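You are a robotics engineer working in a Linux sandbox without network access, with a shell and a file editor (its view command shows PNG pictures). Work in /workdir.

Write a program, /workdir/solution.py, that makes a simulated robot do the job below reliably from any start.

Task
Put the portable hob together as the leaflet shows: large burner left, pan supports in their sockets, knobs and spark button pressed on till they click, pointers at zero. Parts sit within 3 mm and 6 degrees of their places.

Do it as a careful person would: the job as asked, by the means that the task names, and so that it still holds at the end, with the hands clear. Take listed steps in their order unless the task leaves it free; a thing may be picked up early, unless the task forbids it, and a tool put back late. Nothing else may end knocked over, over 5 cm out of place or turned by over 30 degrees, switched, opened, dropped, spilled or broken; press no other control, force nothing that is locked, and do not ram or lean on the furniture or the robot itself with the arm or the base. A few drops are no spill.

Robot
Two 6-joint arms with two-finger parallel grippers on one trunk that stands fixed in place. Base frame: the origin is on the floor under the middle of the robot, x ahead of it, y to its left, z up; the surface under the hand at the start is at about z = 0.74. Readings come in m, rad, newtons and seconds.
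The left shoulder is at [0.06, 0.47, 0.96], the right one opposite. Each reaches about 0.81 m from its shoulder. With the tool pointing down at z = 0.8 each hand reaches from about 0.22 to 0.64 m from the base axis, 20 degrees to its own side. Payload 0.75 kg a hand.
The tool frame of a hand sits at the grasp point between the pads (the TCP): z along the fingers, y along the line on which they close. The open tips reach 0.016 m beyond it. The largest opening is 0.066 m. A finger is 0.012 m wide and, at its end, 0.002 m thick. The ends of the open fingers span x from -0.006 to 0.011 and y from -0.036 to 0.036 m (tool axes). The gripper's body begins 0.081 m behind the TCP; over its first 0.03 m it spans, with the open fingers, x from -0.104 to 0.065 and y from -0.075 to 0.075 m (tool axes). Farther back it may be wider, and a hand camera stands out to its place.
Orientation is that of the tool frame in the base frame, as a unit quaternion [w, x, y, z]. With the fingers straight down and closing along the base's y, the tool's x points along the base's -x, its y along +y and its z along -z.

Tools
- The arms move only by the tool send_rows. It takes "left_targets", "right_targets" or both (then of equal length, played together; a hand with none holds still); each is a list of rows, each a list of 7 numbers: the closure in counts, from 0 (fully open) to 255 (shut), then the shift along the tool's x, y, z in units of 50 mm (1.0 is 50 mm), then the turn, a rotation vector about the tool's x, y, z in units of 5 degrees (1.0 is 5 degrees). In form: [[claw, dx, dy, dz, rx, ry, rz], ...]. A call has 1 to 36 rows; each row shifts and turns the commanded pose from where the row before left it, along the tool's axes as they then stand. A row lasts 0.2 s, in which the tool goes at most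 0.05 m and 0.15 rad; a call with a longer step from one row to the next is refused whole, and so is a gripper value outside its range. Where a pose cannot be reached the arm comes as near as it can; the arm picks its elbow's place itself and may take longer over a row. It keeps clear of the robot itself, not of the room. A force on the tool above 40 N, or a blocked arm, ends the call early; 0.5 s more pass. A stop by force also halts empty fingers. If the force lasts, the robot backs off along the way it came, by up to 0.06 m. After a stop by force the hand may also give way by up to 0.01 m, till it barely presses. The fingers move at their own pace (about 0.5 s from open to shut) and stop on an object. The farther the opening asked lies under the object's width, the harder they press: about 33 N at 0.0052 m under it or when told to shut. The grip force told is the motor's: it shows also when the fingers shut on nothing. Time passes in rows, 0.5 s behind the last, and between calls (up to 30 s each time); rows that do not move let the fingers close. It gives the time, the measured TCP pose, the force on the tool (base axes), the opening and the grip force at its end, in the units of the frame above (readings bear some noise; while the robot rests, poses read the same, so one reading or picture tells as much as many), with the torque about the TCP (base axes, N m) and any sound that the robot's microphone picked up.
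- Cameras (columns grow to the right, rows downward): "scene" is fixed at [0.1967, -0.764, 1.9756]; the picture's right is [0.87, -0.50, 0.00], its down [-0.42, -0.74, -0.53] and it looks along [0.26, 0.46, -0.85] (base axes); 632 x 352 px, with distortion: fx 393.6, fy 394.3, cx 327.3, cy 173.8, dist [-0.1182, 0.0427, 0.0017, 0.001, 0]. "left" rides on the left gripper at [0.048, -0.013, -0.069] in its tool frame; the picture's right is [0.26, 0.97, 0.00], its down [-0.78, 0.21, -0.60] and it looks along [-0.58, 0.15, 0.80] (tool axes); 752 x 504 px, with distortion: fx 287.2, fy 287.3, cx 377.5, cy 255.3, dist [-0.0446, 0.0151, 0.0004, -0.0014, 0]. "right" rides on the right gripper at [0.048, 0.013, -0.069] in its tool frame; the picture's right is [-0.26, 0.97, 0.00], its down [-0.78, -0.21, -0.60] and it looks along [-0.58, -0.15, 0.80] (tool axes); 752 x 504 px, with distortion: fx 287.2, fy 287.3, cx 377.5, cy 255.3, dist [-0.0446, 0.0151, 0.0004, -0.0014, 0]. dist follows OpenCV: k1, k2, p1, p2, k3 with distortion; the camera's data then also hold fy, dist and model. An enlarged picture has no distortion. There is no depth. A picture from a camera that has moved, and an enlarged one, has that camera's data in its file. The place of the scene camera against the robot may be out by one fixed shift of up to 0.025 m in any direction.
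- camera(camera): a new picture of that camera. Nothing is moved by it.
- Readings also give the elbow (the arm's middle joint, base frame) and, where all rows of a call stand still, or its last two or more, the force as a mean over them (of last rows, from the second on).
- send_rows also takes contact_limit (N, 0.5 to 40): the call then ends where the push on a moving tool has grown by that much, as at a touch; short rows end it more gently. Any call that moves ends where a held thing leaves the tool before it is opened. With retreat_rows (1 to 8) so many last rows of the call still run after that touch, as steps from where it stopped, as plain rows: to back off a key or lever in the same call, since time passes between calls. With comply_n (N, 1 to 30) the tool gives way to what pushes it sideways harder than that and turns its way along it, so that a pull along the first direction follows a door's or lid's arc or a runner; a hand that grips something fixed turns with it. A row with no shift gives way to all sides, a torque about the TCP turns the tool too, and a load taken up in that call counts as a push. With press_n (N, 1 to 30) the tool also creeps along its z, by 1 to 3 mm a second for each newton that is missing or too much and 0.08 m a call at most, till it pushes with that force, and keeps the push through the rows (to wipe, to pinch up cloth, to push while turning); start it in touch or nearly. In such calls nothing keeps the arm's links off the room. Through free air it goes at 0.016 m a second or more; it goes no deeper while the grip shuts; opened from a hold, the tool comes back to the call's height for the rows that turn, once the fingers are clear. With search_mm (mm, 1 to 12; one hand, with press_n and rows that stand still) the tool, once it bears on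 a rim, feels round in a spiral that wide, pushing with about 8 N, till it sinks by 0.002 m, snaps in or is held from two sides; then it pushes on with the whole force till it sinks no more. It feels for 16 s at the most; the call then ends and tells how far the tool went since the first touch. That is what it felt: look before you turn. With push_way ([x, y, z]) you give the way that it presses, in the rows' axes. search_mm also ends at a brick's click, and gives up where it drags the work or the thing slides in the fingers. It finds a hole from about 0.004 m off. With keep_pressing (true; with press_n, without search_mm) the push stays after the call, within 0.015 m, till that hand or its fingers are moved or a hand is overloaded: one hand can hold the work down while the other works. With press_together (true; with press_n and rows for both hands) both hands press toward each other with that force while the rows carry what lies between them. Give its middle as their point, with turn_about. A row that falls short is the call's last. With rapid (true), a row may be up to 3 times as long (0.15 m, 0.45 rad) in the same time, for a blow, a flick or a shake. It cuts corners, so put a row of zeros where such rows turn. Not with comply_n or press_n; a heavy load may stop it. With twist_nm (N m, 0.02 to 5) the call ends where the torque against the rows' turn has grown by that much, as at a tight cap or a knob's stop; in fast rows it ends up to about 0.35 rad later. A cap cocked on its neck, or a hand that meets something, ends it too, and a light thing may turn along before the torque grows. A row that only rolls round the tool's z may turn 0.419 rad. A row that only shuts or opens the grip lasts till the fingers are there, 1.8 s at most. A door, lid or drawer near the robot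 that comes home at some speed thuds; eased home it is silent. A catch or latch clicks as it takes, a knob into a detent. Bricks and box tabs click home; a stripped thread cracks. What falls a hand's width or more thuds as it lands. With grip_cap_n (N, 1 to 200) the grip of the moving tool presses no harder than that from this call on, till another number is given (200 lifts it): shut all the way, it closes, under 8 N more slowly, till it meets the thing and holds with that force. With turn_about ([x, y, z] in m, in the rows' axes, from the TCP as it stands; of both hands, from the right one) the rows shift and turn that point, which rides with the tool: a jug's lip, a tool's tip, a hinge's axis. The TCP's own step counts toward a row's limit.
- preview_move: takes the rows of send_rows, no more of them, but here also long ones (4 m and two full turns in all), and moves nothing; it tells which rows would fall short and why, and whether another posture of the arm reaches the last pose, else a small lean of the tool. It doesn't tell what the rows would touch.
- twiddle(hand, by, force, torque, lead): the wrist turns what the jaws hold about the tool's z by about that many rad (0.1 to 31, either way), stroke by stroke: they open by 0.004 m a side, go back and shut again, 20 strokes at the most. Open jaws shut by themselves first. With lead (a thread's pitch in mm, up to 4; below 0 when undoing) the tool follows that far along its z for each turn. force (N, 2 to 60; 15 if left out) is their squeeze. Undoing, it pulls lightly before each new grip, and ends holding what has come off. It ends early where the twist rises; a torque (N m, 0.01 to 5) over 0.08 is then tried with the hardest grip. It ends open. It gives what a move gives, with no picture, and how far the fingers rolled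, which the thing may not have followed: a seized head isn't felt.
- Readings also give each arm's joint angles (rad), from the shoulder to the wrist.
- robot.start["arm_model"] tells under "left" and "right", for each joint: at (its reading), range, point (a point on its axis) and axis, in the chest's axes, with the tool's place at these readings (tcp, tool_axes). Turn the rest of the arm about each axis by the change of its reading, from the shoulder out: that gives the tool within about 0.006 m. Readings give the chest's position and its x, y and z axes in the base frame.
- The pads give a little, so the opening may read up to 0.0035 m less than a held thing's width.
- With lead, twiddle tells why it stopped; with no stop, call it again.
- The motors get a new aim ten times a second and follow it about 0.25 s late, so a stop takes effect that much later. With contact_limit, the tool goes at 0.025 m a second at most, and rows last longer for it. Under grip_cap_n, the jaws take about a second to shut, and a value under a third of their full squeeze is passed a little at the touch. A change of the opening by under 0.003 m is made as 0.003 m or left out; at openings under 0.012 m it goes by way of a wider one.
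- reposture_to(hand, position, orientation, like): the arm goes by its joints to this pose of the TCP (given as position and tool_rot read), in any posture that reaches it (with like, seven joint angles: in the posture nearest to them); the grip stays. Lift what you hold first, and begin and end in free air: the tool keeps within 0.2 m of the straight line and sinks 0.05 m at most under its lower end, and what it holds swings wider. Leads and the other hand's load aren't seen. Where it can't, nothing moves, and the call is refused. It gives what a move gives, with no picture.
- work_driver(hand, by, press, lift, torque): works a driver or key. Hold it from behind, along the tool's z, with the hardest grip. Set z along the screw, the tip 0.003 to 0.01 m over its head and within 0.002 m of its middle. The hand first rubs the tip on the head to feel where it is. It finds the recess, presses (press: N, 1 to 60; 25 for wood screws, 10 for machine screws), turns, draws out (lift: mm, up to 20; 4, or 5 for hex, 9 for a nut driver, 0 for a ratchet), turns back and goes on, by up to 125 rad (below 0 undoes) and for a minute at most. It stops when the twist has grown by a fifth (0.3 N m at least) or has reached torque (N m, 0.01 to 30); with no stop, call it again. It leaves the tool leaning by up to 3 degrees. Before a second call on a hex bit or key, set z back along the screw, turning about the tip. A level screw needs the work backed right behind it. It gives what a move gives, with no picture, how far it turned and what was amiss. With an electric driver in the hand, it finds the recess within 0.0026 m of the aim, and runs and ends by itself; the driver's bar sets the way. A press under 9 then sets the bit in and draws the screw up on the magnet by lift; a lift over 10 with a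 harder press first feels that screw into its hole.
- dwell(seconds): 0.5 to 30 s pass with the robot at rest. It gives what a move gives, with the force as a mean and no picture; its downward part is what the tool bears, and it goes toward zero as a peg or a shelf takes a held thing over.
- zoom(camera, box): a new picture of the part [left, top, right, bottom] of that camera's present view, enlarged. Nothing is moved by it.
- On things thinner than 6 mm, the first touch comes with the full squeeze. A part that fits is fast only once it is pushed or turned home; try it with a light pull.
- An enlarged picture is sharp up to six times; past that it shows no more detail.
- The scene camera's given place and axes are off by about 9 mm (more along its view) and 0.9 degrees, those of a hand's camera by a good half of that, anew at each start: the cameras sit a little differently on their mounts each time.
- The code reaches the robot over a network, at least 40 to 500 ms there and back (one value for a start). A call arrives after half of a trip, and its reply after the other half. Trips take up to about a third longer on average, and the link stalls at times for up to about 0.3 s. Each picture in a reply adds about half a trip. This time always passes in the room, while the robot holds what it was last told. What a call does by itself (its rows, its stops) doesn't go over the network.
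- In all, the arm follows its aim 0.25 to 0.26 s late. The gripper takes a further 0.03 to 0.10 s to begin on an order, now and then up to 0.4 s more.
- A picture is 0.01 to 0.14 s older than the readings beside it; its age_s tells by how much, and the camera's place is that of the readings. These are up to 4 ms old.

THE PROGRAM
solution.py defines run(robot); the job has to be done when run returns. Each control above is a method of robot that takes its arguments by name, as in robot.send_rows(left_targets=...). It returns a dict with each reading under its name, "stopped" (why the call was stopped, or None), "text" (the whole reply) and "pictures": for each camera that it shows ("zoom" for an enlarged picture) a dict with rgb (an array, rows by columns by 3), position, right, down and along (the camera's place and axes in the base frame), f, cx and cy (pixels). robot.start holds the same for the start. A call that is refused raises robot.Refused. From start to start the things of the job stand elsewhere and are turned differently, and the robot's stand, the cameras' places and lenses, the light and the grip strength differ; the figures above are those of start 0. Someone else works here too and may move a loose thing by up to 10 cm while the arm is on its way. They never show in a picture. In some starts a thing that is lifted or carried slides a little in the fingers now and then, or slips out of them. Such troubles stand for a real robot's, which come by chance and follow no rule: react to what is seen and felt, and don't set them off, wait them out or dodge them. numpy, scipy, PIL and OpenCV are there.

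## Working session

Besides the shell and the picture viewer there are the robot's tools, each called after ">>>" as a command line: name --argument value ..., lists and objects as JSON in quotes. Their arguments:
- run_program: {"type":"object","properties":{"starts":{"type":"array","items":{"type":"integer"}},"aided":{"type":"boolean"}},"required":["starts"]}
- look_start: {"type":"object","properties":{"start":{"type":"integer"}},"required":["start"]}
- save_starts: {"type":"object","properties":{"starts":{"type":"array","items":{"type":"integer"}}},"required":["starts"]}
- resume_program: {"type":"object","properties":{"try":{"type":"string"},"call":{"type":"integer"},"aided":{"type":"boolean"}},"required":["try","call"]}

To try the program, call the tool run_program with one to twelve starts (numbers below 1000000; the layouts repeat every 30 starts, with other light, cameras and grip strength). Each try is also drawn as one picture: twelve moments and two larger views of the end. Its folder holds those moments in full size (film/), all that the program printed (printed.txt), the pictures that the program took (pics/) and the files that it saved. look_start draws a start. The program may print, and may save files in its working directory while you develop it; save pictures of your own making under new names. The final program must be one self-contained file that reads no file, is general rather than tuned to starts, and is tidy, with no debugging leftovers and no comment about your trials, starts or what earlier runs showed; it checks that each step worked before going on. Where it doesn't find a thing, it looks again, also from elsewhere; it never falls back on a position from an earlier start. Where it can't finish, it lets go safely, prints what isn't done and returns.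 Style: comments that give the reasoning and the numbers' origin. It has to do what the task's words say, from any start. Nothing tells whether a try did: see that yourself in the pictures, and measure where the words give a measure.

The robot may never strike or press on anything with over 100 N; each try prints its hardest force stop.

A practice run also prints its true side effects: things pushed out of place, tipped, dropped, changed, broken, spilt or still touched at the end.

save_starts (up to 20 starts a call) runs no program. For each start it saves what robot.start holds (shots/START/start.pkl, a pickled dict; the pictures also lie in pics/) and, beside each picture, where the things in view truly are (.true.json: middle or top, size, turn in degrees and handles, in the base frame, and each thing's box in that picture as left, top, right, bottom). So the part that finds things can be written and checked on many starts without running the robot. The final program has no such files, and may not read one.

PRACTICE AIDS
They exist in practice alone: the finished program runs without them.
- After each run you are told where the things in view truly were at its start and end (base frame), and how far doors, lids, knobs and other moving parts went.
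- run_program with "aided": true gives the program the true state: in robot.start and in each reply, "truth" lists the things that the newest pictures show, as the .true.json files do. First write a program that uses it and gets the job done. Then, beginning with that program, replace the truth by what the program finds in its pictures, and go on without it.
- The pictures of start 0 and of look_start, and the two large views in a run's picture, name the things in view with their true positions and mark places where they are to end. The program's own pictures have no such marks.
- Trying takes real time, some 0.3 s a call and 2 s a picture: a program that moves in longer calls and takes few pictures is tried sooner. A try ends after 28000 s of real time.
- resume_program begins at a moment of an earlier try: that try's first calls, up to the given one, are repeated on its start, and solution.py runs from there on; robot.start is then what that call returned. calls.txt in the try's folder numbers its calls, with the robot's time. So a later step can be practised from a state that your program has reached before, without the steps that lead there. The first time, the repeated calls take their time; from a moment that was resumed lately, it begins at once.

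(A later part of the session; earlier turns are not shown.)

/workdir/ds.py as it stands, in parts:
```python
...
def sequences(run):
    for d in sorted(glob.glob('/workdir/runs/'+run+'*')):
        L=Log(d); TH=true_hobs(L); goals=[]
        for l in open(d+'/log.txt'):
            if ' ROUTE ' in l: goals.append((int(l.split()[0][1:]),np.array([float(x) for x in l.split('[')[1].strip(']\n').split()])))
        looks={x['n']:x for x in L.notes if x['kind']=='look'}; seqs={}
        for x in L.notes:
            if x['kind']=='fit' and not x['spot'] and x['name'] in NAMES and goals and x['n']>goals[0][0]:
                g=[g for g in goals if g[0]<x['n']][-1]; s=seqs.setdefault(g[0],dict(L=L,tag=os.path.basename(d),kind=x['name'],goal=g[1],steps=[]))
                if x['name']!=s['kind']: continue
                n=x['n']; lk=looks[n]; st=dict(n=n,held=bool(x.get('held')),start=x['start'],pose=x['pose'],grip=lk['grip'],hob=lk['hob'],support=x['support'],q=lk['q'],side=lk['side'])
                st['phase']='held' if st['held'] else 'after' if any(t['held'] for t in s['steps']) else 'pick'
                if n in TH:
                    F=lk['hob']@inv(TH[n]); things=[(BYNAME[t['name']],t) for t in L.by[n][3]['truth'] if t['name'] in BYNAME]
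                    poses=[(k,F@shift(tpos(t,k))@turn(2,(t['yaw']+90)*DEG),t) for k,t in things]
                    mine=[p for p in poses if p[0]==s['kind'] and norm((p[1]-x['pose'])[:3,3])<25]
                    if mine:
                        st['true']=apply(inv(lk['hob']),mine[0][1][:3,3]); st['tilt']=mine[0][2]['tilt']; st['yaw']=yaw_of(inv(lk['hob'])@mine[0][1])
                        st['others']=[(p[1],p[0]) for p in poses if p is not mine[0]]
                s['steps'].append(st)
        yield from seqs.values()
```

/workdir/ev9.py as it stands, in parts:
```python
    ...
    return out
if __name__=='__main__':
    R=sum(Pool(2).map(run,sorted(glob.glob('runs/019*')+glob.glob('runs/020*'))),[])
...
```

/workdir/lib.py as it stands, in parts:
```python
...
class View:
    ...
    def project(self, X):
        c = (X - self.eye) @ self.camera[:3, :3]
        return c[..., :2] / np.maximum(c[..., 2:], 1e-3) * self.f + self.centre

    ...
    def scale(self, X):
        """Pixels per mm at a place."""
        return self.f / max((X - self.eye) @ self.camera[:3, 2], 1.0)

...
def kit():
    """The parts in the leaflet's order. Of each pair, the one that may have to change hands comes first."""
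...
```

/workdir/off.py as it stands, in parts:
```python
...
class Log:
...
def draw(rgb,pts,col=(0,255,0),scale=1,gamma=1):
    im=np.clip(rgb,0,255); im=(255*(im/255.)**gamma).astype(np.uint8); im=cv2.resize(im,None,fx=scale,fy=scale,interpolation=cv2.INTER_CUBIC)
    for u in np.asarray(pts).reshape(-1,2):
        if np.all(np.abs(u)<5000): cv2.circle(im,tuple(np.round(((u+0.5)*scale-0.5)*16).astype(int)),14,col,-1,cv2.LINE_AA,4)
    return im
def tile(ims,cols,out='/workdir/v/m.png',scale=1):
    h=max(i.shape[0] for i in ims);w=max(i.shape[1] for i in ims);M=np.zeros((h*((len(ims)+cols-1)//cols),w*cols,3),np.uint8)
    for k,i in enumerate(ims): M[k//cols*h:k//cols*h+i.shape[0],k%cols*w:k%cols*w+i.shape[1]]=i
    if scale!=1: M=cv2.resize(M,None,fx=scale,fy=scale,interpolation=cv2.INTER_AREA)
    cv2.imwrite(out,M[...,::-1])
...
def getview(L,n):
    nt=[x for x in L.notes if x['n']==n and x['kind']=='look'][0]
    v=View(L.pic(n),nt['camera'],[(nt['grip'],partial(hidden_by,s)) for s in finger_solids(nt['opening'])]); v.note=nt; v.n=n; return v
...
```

```bash
cd /workdir; for s in 0 1 3 4 5 6; do echo == $s; grep "DROPPED\|SKIP\|Error\|SEATED.*True" runs/022_start$s/log.txt | sed 's/array//g; s/  */ /g; s/n[0-9]* t[0-9]* SEATED? \(.*\) True.*/   ok/; s/SKIPPED.*/   SKIP/; s/DROPPED//' | tr '\n' ' ' | sed 's/\(ok\|SKIP\) /\1\n/g' | grep -v "^ *ok$" | sed "s/\.//g; s/'//g; s/  */ /g" | cut -c1-200; done
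```

```text
== 0
 right drip liner at [552 67 838] -> (([536, 129, 774]), tilt, 38, hob, ([-32, 234, -23])) [60, 62, 64] SKIP
 small burner head at [573 -13 839] -> (([627, 66, 813]), tilt, 0, hob, ([ 56, 167, 16])) [100, 102, 104] ok
 large burner head at [588 110 834] -> (([654, 240, 764]), tilt, 180, hob, ([ 91, 339, -33])) [177, 179, 181] SKIP
 large flame ring at [ 555 -358 862] -> (([ 564, -358, 756]), tilt, 0, hob, ([ -27, -254, -41])) [196, 198, 200] SKIP
 small flame ring at [ 392 -357 854] -> (([ 403, -358, 756]), tilt, 0, hob, ([-188, -246, -41])) [214, 216, 218] ok
 large burner cap at [ 466 -357 764] -> (([ 476, -359, 754]), tilt, 0, hob, ([-115, -251, -43])) [252, 254, 256] SKIP
 small burner cap at [ 642 -358 766] -> (([ 650, -358, 754]), tilt, 0, hob, ([ 59, -258, -43])) [270, 272, 274] ok
 left pan support at [ 604 -482 765] -> (([ 610, -482, 779]), tilt, 0, hob, ([ 14, -380, -18])) [308, 310, 312] ok
 right pan support at [ 436 -482 794] -> (([ 441, -482, 779]), tilt, 0, hob, ([-155, -372, -18])) [346, 348, 350] ok
 right knob at [454 44 831] -> (([462, 70, 811]), tilt, 0, hob, ([-109, 178, 14])) [389, 391, 393] ok
 spark button at [466 94 833] -> (([447, 134, 757]), tilt, 90, hob, ([-121, 243, -40])) [466, 468, 470] SKIP
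 SKIP
== 1
 left drip liner at [635 242 842] -> (([627, 323, 755]), tilt, 0, hob, ([ 51, 437, -42])) [123, 125, 127] ok
 small burner head at [562 -23 840] -> (([555, -17, 814]), tilt, 0, hob, ([-7, 95, 17])) [203, 205, 207] ok
 large burner head at [579 26 836] -> (([581, 106, 756]), tilt, 0, hob, ([ 14, 219, -41])) [244, 246, 248] ok
 large flame ring at [560 -22 858] -> (([579, -85, 813]), tilt, 22, hob, ([20, 28, 16])) [285, 287, 289] SKIP
 small flame ring at [ 404 -364 765] -> (([ 400, -359, 756]), tilt, 0, hob, ([-147, -254, -41])) [303, 305, 307] ok
 large burner cap at [ 484 -362 799] -> (([ 478, -358, 754]), tilt, 0, hob, ([ -69, -249, -43])) [343, 345, 347] SKIP
 small burner cap at [ 554 -200 868] -> (([ 549, -198, 841]), tilt, 0, hob, ([ -5, -86, 44])) [361, 363, 365] ok
 left pan support at [ 612 -142 867] -> (([ 739, -210, 812]), tilt, 135, hob, ([185, -91, 15])) [382, 384, 386] SKIP
 right pan support at [ 445 -486 880] -> (([ 441, -483, 779]), tilt, 0, hob, ([-101, -376, -18])) [400, 402, 404] SKIP
 right knob at [424 174 808] -> (([412, 191, 761]), tilt, 0, hob, ([-158, 297, -36])) [474, 476, 478] ok
 spark button at [474 -18 830] -> (([490, 65, 806]), tilt, 90, hob, ([-75, 174, 9])) [542, 544, 546] SKIP
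 left knob at [495 77 824] -> (([513, 161, 761]), tilt, 0, hob, ([-56, 271, -36])) [561, 563, 565] ok
== 3
 right drip liner at [578 95 838] -> (([569, 134, 771]), tilt, 33, hob, ([-14, 240, -26])) [60, 62, 64] SKIP
 small burner head at [591 -14 839] -> (([594, -21, 822]), tilt, 31, hob, ([ 4, 84, 25])) [119, 121, 123] SKIP
 large burner head at [590 186 818] -> (([595, 189, 765]), tilt, 0, hob, ([ 14, 294, -32])) [163, 165, 167] SKIP
 large flame ring at [ 562 -359 833] -> (([ 567, -357, 756]), tilt, 0, hob, ([ -36, -250, -41])) [404, 406, 408] SKIP
 small flame ring at [ 398 -357 815] -> (([ 402, -358, 756]), tilt, 0, hob, ([-201, -245, -41])) [422, 424, 426] SKIP
 large burner cap at [ 585 -190 844] -> (([ 567, -257, 808]), tilt, 15, hob, ([ -32, -150, 11])) [440, 442, 444] SKIP
 small burner cap at [ 596 -195 827] -> (([ 602, -196, 819]), tilt, 16, hob, ([ 6, -91, 22])) [548, 550, 552] SKIP
 left pan support at [ 646 -351 862] -> (([ 638, -421, 787]), tilt, 10, hob, ([ 33, -317, -10])) [566, 568, 570] SKIP
 right pan support at [ 439 -484 763] -> (([ 442, -482, 779]), tilt, 0, hob, ([-166, -370, -18])) [583, 585, 587] SKIP
 right knob at [423 179 771] -> (([430, 177, 761]), tilt, 0, hob, ([-152, 289, -36])) [651, 653, 655] ok
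 spark button at [468 222 856] -> (([473, 222, 757]), tilt, 0, hob, ([-107, 332, -40])) [715, 717, 719] ok
 left knob at [517 93 822] -> (([576, 117, 760]), tilt, 124, hob, ([ -8, 223, -37])) [806, 808, 810] SKIP
== 4
 left drip liner at [597 99 842] -> (([613, 132, 774]), tilt, 39, hob, ([ 60, 229, -23])) [97, 99, 101] SKIP
 small burner head at [562 -8 824] -> (([565, -17, 814]), tilt, 0, hob, ([ 4, 83, 17])) [141, 143, 145] ok
 large burner head at [562 -12 854] -> (([572, 55, 815]), tilt, 49, hob, ([ 15, 154, 18])) [184, 186, 188] SKIP
 large flame ring at [ 594 -257 858] -> (([ 580, -327, 756]), tilt, 0, hob, ([ 3, -228, -41])) [204, 206, 208] SKIP
 small flame ring at [ 567 -188 853] -> (([ 570, -197, 837]), tilt, 11, hob, ([ -0, -97, 40])) [222, 224, 226] SKIP
 large burner cap at [573 -70 870] -> (([ 562, -124, 811]), tilt, 25, hob, ([ -4, -24, 14])) [240, 242, 244] SKIP
 left pan support at [ 615 -473 770] -> (([ 612, -482, 779]), tilt, 0, hob, ([ 27, -384, -18])) [276, 278, 280] ok
 right pan support at [ 471 -451 868] -> (([ 443, -477, 779]), tilt, 0, hob, ([-142, -370, -18])) [352, 354, 356] SKIP
 right knob at [440 88 824] -> (([442, 112, 761]), tilt, 0, hob, ([-112, 218, -36])) [646, 648, 650] ok
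 spark button at [457 194 838] -> (([458, 192, 757]), tilt, 0, hob, ([-92, 297, -40])) [718, 720, 722] ok
 left knob at [509 166 879] -> (([519, 159, 761]), tilt, 0, hob, ([-32, 261, -36])) [765, 767, 769] ok
== 5
 large burner head at [600 19 846] -> (([595, 93, 761]), tilt, 42, hob, ([ 2, 207, -36])) [174, 176, 178] SKIP
 large flame ring at [ 571 -363 765] -> (([ 568, -360, 756]), tilt, 0, hob, ([ -22, -246, -41])) [192, 194, 196] SKIP
 small flame ring at [ 507 -297 855] -> (([ 523, -389, 756]), tilt, 180, hob, ([ -66, -275, -41])) [210, 212, 214] SKIP
 large burner cap at [ 489 -352 881] -> (([ 478, -360, 754]), tilt, 0, hob, ([-112, -247, -43])) [228, 230, 232] SKIP
 small burner cap at [ 607 -232 861] -> (([ 630, -364, 754]), tilt, 180, hob, ([ 40, -249, -43])) [248, 250, 252] SKIP
 left pan support at [ 654 -326 856] -> (([ 652, -337, 802]), tilt, 21, hob, ([ 62, -222, 5])) [266, 268, 270] SKIP
 right pan support at [ 450 -487 858] -> (([ 441, -483, 779]), tilt, 0, hob, ([-148, -370, -18])) [284, 286, 288] SKIP
 right knob at [475 44 832] -> (([469, 66, 811]), tilt, 0, hob, ([-124, 179, 14])) [356, 358, 360] ok
 spark button at [472 209 768] -> (([466, 213, 757]), tilt, 0, hob, ([-128, 326, -40])) [400, 402, 404] ok
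 left knob at [514 163 804] -> (([510, 168, 761]), tilt, 0, hob, ([-84, 282, -36])) [443, 445, 447] ok
== 6
 right drip liner at [630 248 843] -> (([623, 287, 755]), tilt, 0, hob, ([ 27, 389, -42])) [57, 59, 61] ok
 small burner head at [607 18 835] -> (([637, 106, 765]), tilt, 21, hob, ([ 45, 208, -32])) [142, 144, 146] SKIP
 large burner head at [583 115 837] -> (([571, 159, 780]), tilt, 0, hob, ([-22, 259, -17])) [160, 162, 164] SKIP
 large flame ring at [ 583 -326 842] -> (([ 569, -358, 756]), tilt, 0, hob, ([ -10, -257, -41])) [201, 203, 205] SKIP
 small flame ring at [ 583 -194 856] -> (([ 564, -218, 815]), tilt, 28, hob, ([ -19, -118, 18])) [219, 221, 223] SKIP
 large burner cap at [ 501 -338 849] -> (([ 479, -357, 754]), tilt, 0, hob, ([-100, -259, -43])) [238, 240, 242] SKIP
 small burner cap at [ 581 -186 874] -> (([ 578, -188, 824]), tilt, 27, hob, ([ -6, -87, 27])) [256, 258, 260] SKIP
 left pan support at [ 636 -413 841] -> (([ 609, -481, 779]), tilt, 0, hob, ([ 33, -379, -18])) [274, 276, 278] ok
 right pan support at [ 472 -449 870] -> (([ 439, -481, 779]), tilt, 0, hob, ([-137, -384, -18])) [312, 314, 316] ok
 right knob at [466 -53 838] -> (([479, -64, 810]), tilt, 125, hob, ([-108, 34, 13])) [351, 353, 355] SKIP
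 spark button at [452 216 802] -> (([448, 215, 757]), tilt, 0, hob, ([-146, 312, -40])) [370, 372, 374] ok
 left knob at [462 50 830] -> (([478, -64, 810]), tilt, 125, hob, ([-109, 34, 13])) [537, 539, 541] SKIP
```

```bash
cd /workdir && cat > dr.py <<'E'
"""dataset of drops"""
from ds import *
PARTS={p.name:p for p in kit()}
def drops(runs=('022',)):
    for run in runs:
        for d in sorted(glob.glob('/workdir/runs/'+run+'*')):
            L=Log(d)
            for nt in L.notes:
                if nt['kind']=='drop' and nt['truth']: yield L,nt
def crop(v,P,k0=2.2,size=300,pts=None):
    u=v.project(P); k=k0/v.scale(P); h=size/2
    im=cv2.warpAffine(v.rgb,np.array([[k,0,h-k*u[0]],[0,k,h-k*u[1]]]),(size,size),flags=cv2.INTER_CUBIC)
    return draw(im,[] if pts is None else (v.project(pts)-u)*k+h,gamma=.75)
if __name__=='__main__':
    ims=[]
    for L,nt in drops():
        t=nt['truth']
        if t['tilt']>5:
            im=crop(getview(L,nt['views'][1]),np.array(t['centre'])*1e3); cv2.putText(im,'%s/%d %s t%d'%(L.d[-1],nt['views'][1],t['name'][-10:],t['tilt']),(4,16),0,.5,(255,255,0),1,cv2.LINE_AA); ims.append(im)
    tile(ims,6)
E
python dr.py
```

```text
(no output)
```

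View /workdir/v/m.png

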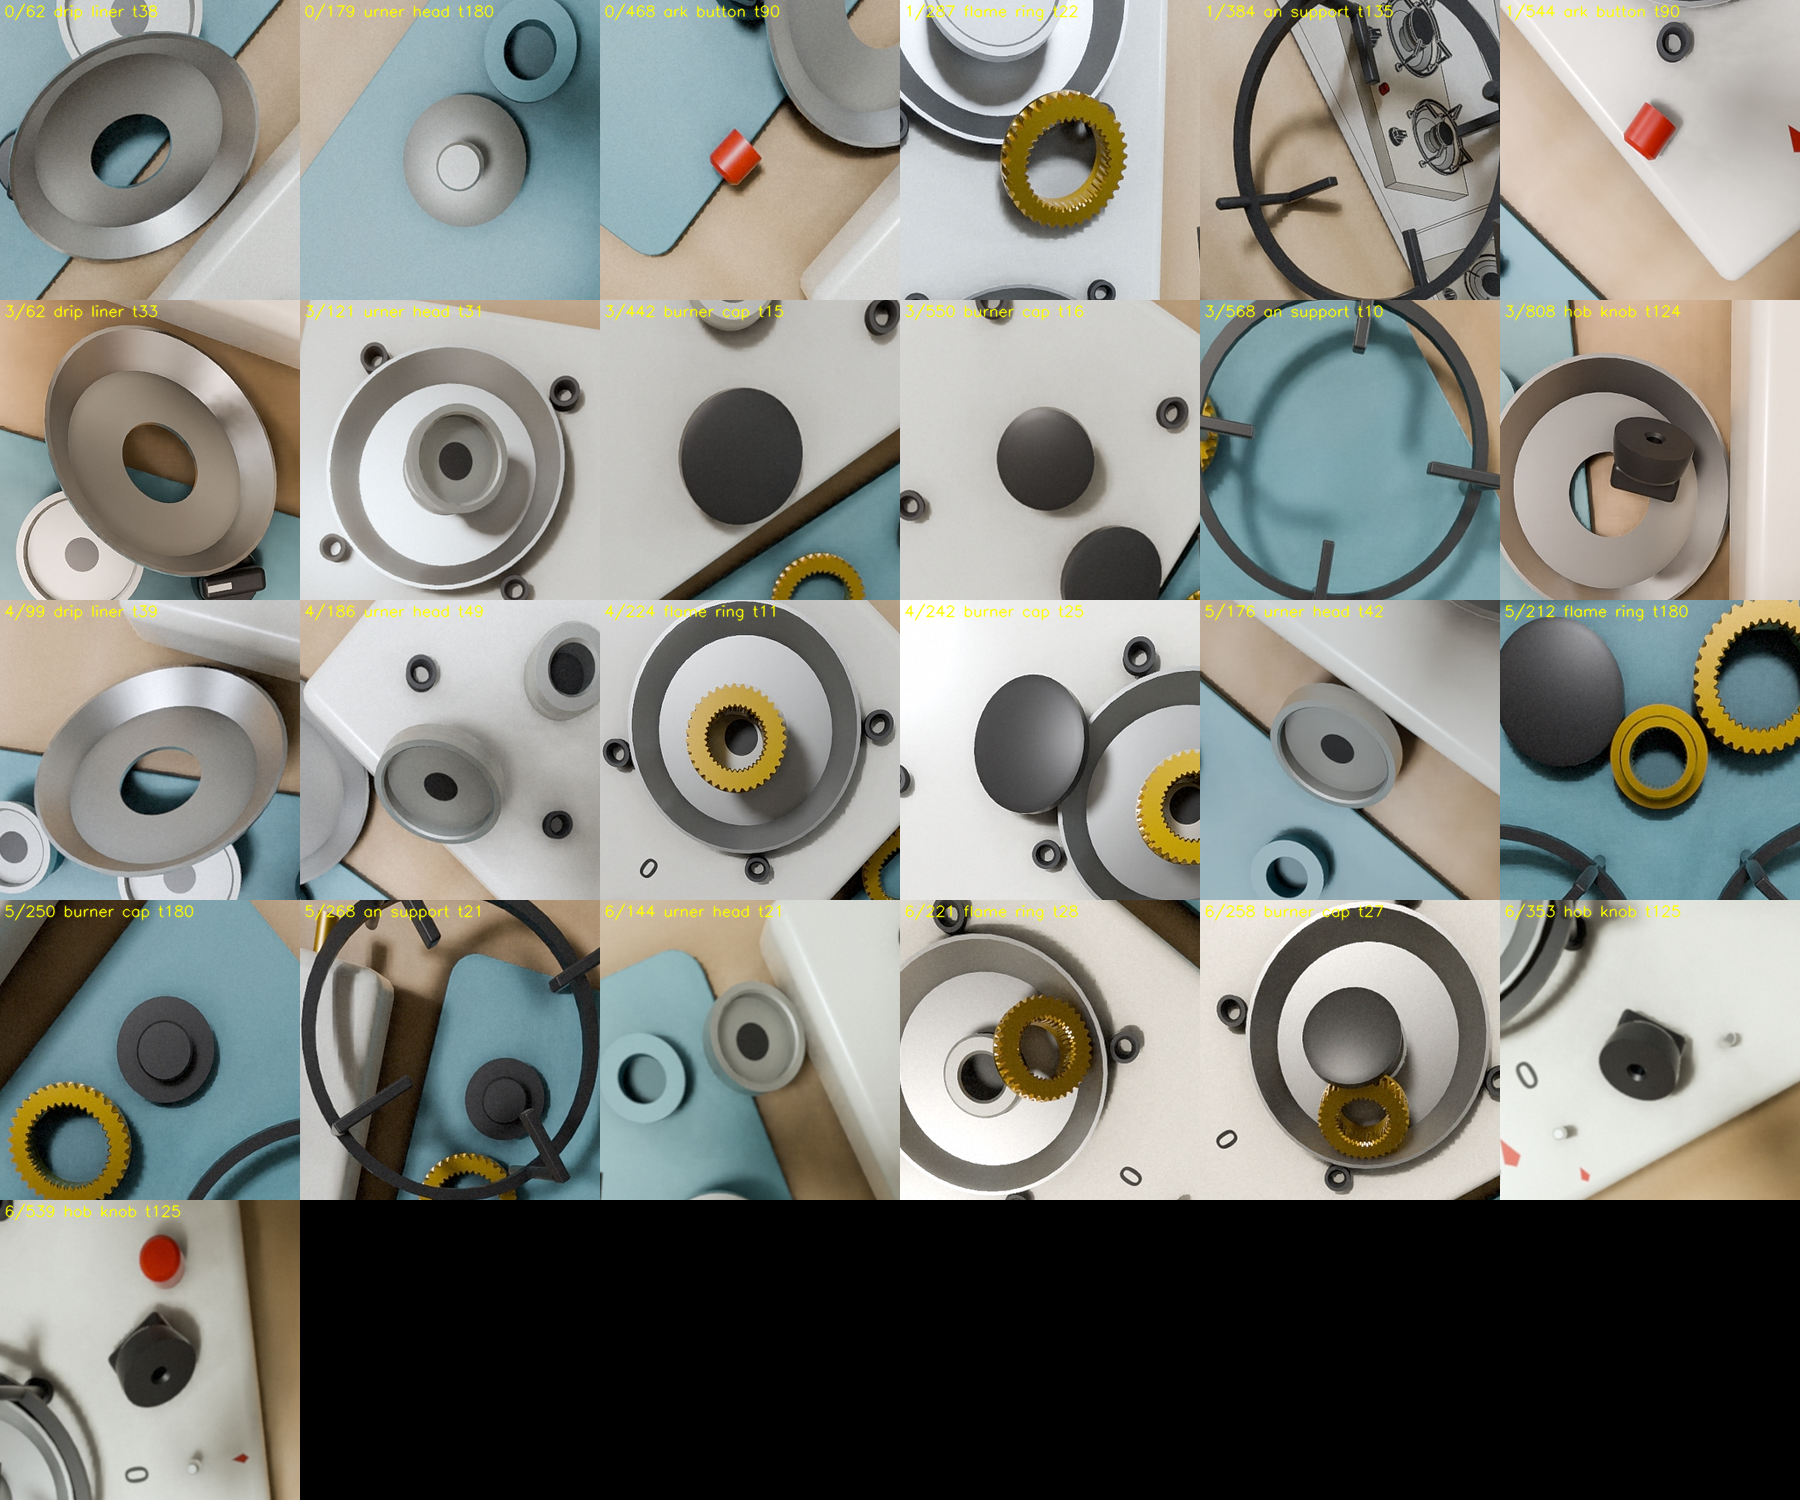

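```bash
cd /workdir && wc -l src/*.py && cat src/a_geom.py src/b_view.py
```

```text
   92 src/a_geom.py
  236 src/b_view.py
  114 src/c_hob.py
  307 src/c_parts.py
   41 src/d_hand.py
  279 src/e_arm.py
  148 src/f_room.py
  382 src/g_job.py
 1599 total
import copy
from functools import partial

import cv2
import numpy as np
from scipy import ndimage
from scipy.optimize import least_squares
from scipy.spatial.transform import Rotation

DEG = np.pi / 180
UP = np.array([0.0, 0.0, 1.0])
FULL_OPENING = 66.0


# ---------------------------------------------------------------- geometry
# Lengths are in mm, angles in rad, poses are 4 x 4 matrices (or stacks of them).

def shift(x, y=None, z=None):
    """A translation, given as one vector or as three numbers."""
    v = np.asarray(x, float) if y is None else np.stack(np.broadcast_arrays(x, y, z), -1)
    T = np.tile(np.eye(4), v.shape[:-1] + (1, 1))
    T[..., :3, 3] = v
    return T


def turn(axis, angle):
    """A rotation about the coordinate axis 0, 1 or 2."""
    i, j = (axis + 1) % 3, (axis + 2) % 3
    T = np.tile(np.eye(4), np.shape(angle) + (1, 1))
    T[..., i, i] = T[..., j, j] = np.cos(angle)
    T[..., j, i] = np.sin(angle)
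    T[..., i, j] = -np.sin(angle)
    return T


def pose_of(x):
    """The pose with rotation vector x[:3] and translation x[3:]."""
    T = shift(x[..., 3:])
    T[..., :3, :3] = Rotation.from_rotvec(x[..., :3]).as_matrix()
    return T


def vector_of(T):
    """The inverse of pose_of."""
    return np.concatenate([Rotation.from_matrix(T[..., :3, :3]).as_rotvec(), T[..., :3, 3]], -1)


def inv(T):
    return np.linalg.inv(T)


def apply(T, X):
    return X @ np.swapaxes(T[..., :3, :3], -1, -2) + (T[..., None, :3, 3] if T.ndim > 2 else T[:3, 3])


def norm(v):
    return np.linalg.norm(v, axis=-1)


def unit(v):
    return v / np.maximum(norm(v), 1e-9)[..., None]


def wrap(angle, period=2 * np.pi):
    return (angle + period / 2) % period - period / 2


def yaw_of(T):
    return np.arctan2(T[..., 1, 0], T[..., 0, 0])


def tilt_of(T):
    return np.arccos(np.clip(T[..., 2, 2], -1, 1))


def upright(T):
    """The same place and heading, without tilt."""
    return shift(T[..., :3, 3]) @ turn(2, yaw_of(T))


def leaning(azimuth, lean, roll=0.0):
    """Fingers down, leaning toward the azimuth. Roll 0 puts the camera on the side the hand comes from."""
    return turn(2, azimuth) @ turn(1, np.pi - lean) @ turn(2, roll)


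def grid(*axes):
    return np.stack(np.meshgrid(*axes, indexing='ij'), -1).reshape(-1, len(axes))


def ring_points(radius, z, count):
    a = np.arange(count) * 2 * np.pi / count
    return np.c_[radius * np.cos(a), radius * np.sin(a), np.full(count, z)]


# ---------------------------------------------------------------- outlines and pictures
# An outline is an array with one row per edge point: place (3), tangent (3), contrast (1).
# Contrast +1: as the camera sees it, the picture is darker to the left of the tangent (inside a
# loop that runs anticlockwise); -1: lighter there; 0: either.

def circle(radius, z, contrast=0, count=48, centre=(0, 0)):
    X = ring_points(radius, z, count)
    return np.c_[X + [*centre, 0], np.cross(UP, X) / radius, np.full(count, contrast)]


def line(a, b, contrast=0, count=4, inset=0.2):
    a, b = np.array(a, float), np.array(b, float)
    s = np.linspace(inset, 1 - inset, count)[:, None]
    return np.c_[a + s * (b - a), np.tile(unit(b - a), (count, 1)), np.full(count, contrast)]


def polygon(corners, z, contrast, count=4):
    ends = [[x, y, z] for x, y in corners]
    return np.vstack([line(a, b, contrast, count) for a, b in zip(ends, ends[1:] + ends[:1])])


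def facing(rim, eye, taper=0.0):
    """Which points of a level circle on a cylinder or a cone are on the side that faces the eye."""
    return np.sum((np.cross(rim[:, 3:6], UP) + taper * UP) * (eye - rim[:, :3]), axis=1) > 0


def drum(radius, bottom, top, eye, contrast=0, count=48, centre=(0, 0)):
    """The silhouette of an upright cylinder: the near half of its foot, the far half of its top."""
    rim = circle(radius, top, contrast, count, centre)
    rim[facing(rim, eye), 2] = bottom
    return rim


def moved(T, outline):
    return np.c_[apply(T, outline[:, :3]), outline[:, 3:6] @ T[:3, :3].T, outline[:, 6]]


def prism(radius, bottom, top):
    """A cylinder as a convex solid: rows (n, d) with n . x <= d inside."""
    sides = np.c_[ring_points(1, 0, 16), np.full(16, radius)]
    return np.vstack([sides, [0, 0, 1, top], [0, 0, -1, -bottom]])


def box(low, high):
    """A box between two corners as a convex solid."""
    return np.c_[np.vstack([np.eye(3), -np.eye(3)]), np.r_[high, np.negative(low)]]


def hidden_by(solid, eye, X):
    """Which points the convex solid hides from the eye."""
    rate = (X - eye) @ solid[:, :3].T
    meet = (solid[:, 3] - solid[:, :3] @ eye) / np.where(np.abs(rate) < 1e-9, 1e-9, rate)
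    enter = np.where(rate <= -1e-9, meet, 0).max(-1)
    leave = np.where(rate > -1e-9, meet, 1).min(-1)
    return np.maximum(enter, 0) < np.minimum(leave, 1)


def slope_of(rgb, blur):
    """The gradient of the colour that changes most, scaled to length 1 at clear edges and 0 in the grain."""
    smooth = cv2.GaussianBlur(rgb, (0, 0), blur)
    g = np.stack([cv2.Sobel(smooth, cv2.CV_32F, 1, 0), cv2.Sobel(smooth, cv2.CV_32F, 0, 1)], -1)
    best = np.argmax(np.sum(g * g, axis=-1), axis=-1)
    step = np.take_along_axis(g, best[..., None, None], axis=2)[:, :, 0] * (blur * 2.5 / 8)    # in grey levels
    return np.float32(step / (norm(step) + 15)[..., None])


class View:
    """An undistorted picture, the pose of its camera and the things that block its sight."""

    def __init__(self, picture, camera, blinds=()):
        self.rgb = picture['rgb'].astype(np.float32)
        self.f = picture['f']
        self.centre = np.array([picture['cx'], picture['cy']]) - 0.5   # pixel 0 has its middle at 0.5
        self.camera, self.eye = camera, camera[:3, 3]
        self.blinds = list(blinds)                                     # pairs of a pose and hides(eye, points)
        self.slopes = {}

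    def behind(self, blinds):
        """The same view with more things in the way."""
        view = copy.copy(self)
        view.blinds = self.blinds + blinds
        return view

    def project(self, X):
        c = (X - self.eye) @ self.camera[:3, :3]
        return c[..., :2] / np.maximum(c[..., 2:], 1e-3) * self.f + self.centre

    def rays(self, pixels):
        return np.c_[(pixels - self.centre) / self.f, np.ones(len(pixels))] @ self.camera[:3, :3].T

    def on_level(self, pixels, z):
        rays = self.rays(pixels)
        return self.eye + rays * ((z - self.eye[2]) / np.minimum(rays[:, 2:], -1e-3))

    def scale(self, X):
        """Pixels per mm at a place."""
        return self.f / max((X - self.eye) @ self.camera[:3, 2], 1.0)

    def sees(self, X):
        u = self.project(X)
        seen = np.all((u > 3) & (u < np.array(self.rgb.shape[1::-1]) - 4), axis=-1)
        for T, hides in self.blinds:
            back = inv(T)
            seen &= ~hides(apply(back, self.eye), apply(back, X))
        return seen

    def sample(self, pixels, image=None):
        image = self.rgb if image is None else image
        flat = np.clip(pixels, -9, 9999).reshape(-1, pixels.shape[-2], 2).astype(np.float32)
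        found = cv2.remap(image, flat, None, cv2.INTER_LINEAR, borderMode=cv2.BORDER_REPLICATE)
        return found.reshape(pixels.shape[:-1] + image.shape[2:])

    def colours(self, X):
        """The colours at those of the points that are in sight."""
        X = X[self.sees(X)]
        return self.sample(self.project(X)) if len(X) else np.zeros((0, 3))

    def normals(self, outline):
        """Where an outline lies in the picture, and the direction to the right of each tangent."""
        u = self.project(outline[:, :3])
        t = unit(self.project(outline[:, :3] + 0.01 * outline[:, 3:6]) - u)
        return u, np.c_[-t[:, 1], t[:, 0]]

    def reduced(self, factor):
        """The same view, blurred and shrunk by a factor below 1."""
        if factor >= 1:
            return self
        rgb = cv2.GaussianBlur(self.rgb, (0, 0), 1 / factor)
        rgb = cv2.warpAffine(rgb, np.diag([factor, factor, 0])[:2], tuple(int(n * factor) for n in rgb.shape[1::-1]))
        cx, cy = self.centre * factor + 0.5
        return View({'rgb': rgb, 'f': self.f * factor, 'cx': cx, 'cy': cy}, self.camera, self.blinds)

    def slope(self, blur):
        blur = max(round(blur * 2) / 2, 1.0)
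        if blur not in self.slopes:
            self.slopes[blur] = slope_of(self.rgb, blur)
        return self.slopes[blur]

    def match(self, outline, motions, blur):
        """How well the outline lies on edges of the picture (0 to 1) after each of the motions."""
        _, normal = self.normals(outline)
        g = self.sample(self.project(apply(motions, outline[:, :3])), self.slope(blur))
        along = np.sum(g * normal, axis=-1)
        across = np.abs(g[..., 0] * normal[:, 1] - g[..., 1] * normal[:, 0])
        return np.mean(np.where(outline[:, 6] == 0, np.abs(along), along * outline[:, 6]) - across, axis=1)

    def edges(self, outline, reach):
        """The strongest edge within reach (pixels) across each point: pixel, normal, and whether it is clear."""
        u, normal = self.normals(outline)
        steps = np.arange(-np.ceil(reach) - 3, np.ceil(reach) + 3.1, 0.5)
        along = np.c_[normal[:, 1], -normal[:, 0]]
        path = u[:, None] + normal[:, None] * steps[:, None]
        profile = sum(self.sample(path + k * along[:, None]) for k in (-1, 0, 1)) / 3
        g = ndimage.gaussian_filter1d(profile, 1.8, axis=1, order=1, mode='nearest') * 2
        contrast = outline[:, 6:]
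        g = np.where(contrast == 0, np.sqrt(np.mean(g * g, axis=2)), g.mean(axis=2) * contrast)
        peak = (g[:, 6:-6] >= g[:, 5:-7]) & (g[:, 6:-6] >= g[:, 7:-5])
        k = 6 + np.argmax(g[:, 6:-6] * peak / (1 + (steps[6:-6] / reach) ** 2), axis=1)
        before, top, after = (g[np.arange(len(u)), k + d] for d in (-1, 0, 1))
        offset = steps[k] + 0.25 * (before - after) / np.minimum(before - 2 * top + after, -1e-6)
        clear = (top > 1.5) & (top >= before) & (top >= after)
        return u + normal * offset[:, None], normal, clear


class Fit:
    """The pose of a model that lays its outline on the edges of a picture.

    model(eye) gives the outline in the model's frame. The start pose is trusted as far as sigma says
    (three turns and three shifts in the axes of the frame `about`, by default the model's own), and
    up to twice as far is searched. `support` is the share of the outline in sight that lies on edges.
    """

    EDGE_NOISE = 0.6   # pixels; neighbouring points share their errors, so more than their scatter

    def __init__(self, view, model, start, sigma, about=None, search=True):
        self.view, self.model = view, model
        self.frame = first = start if about is None else about
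        self.in_frame = inv(first) @ start
        self.support, self.count, self.information = 0.0, 0, np.zeros((6, 6))
        if search:
            self._search(2 * np.array(sigma, float))
        for reach in (5, 3, 2, 2):
            self._refine(first, np.array(sigma, float), reach)

    @property
    def pose(self):
        return self.frame @ self.in_frame

    def outline(self):
        outline = moved(self.pose, self.model(apply(inv(self.pose), self.view.eye)))
        return outline[self.view.sees(outline[:, :3])]

    def _rates(self, own, normal):
        """How far points of the frame move across their edges, in pixels, with each turn and shift."""
        to_camera = inv(self.view.camera) @ self.frame
        c = apply(to_camera, own)
        push = np.c_[normal, -np.sum(normal * c[:, :2], axis=1) / c[:, 2]] * (self.view.f / c[:, 2:]) @ to_camera[:3, :3]
        return np.c_[np.cross(own, push), push]

    def _search(self, span):
        """Coarse to fine: each round tries a grid of up to 2500 poses, evenly spaced in the picture."""
        for _ in range(6):
            outline = self.outline()
            outline = outline[::1 + len(outline) // 160]
            if len(outline) < 12:
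                return
            rates = self._rates(apply(inv(self.frame), outline[:, :3]), self.view.normals(outline)[1])
            pixels = span * np.sqrt(np.mean(rates ** 2, axis=0))
            step = 1.5
            while np.prod(2 * np.round(pixels / step) + 1) > 2500:
                step *= 1.1
            counts = np.round(pixels / step).astype(int)
            frames = self.frame @ pose_of(grid(*[np.arange(-n, n + 1) * s / max(n, 1) for s, n in zip(span, counts)]))
            self.frame = frames[np.argmax(self.view.match(outline, frames @ inv(self.frame), 0.7 * step))]
            if step < 2:
                return
            span = span * np.minimum(1, 1.2 * step / np.maximum(pixels, 1e-9))

    def _refine(self, first, sigma, reach):
        view, outline = self.view, self.outline()
        if len(outline) < 12:
            self.support, self.count = 0.0, 0
            return
        pixel, normal, clear = view.edges(outline, reach)
        own = apply(inv(self.frame), outline[:, :3])
        for _ in range(3):
            miss = np.sum((view.project(apply(self.frame, own)) - pixel) * normal, axis=1)
            J = self._rates(own, normal)
            weight = clear / (1 + (miss / (0.4 * reach)) ** 2) ** 2 / self.EDGE_NOISE ** 2
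            self.information = J.T @ (J * weight[:, None])
            gradient = J.T @ (weight * miss) + vector_of(inv(first) @ self.frame) / sigma ** 2
            self.frame = self.frame @ pose_of(-np.linalg.solve(self.information + np.diag(sigma ** -2), gradient))
        self.count = int(np.sum(clear & (np.abs(miss) < 1.0)))
        self.support = self.count / len(outline)
```

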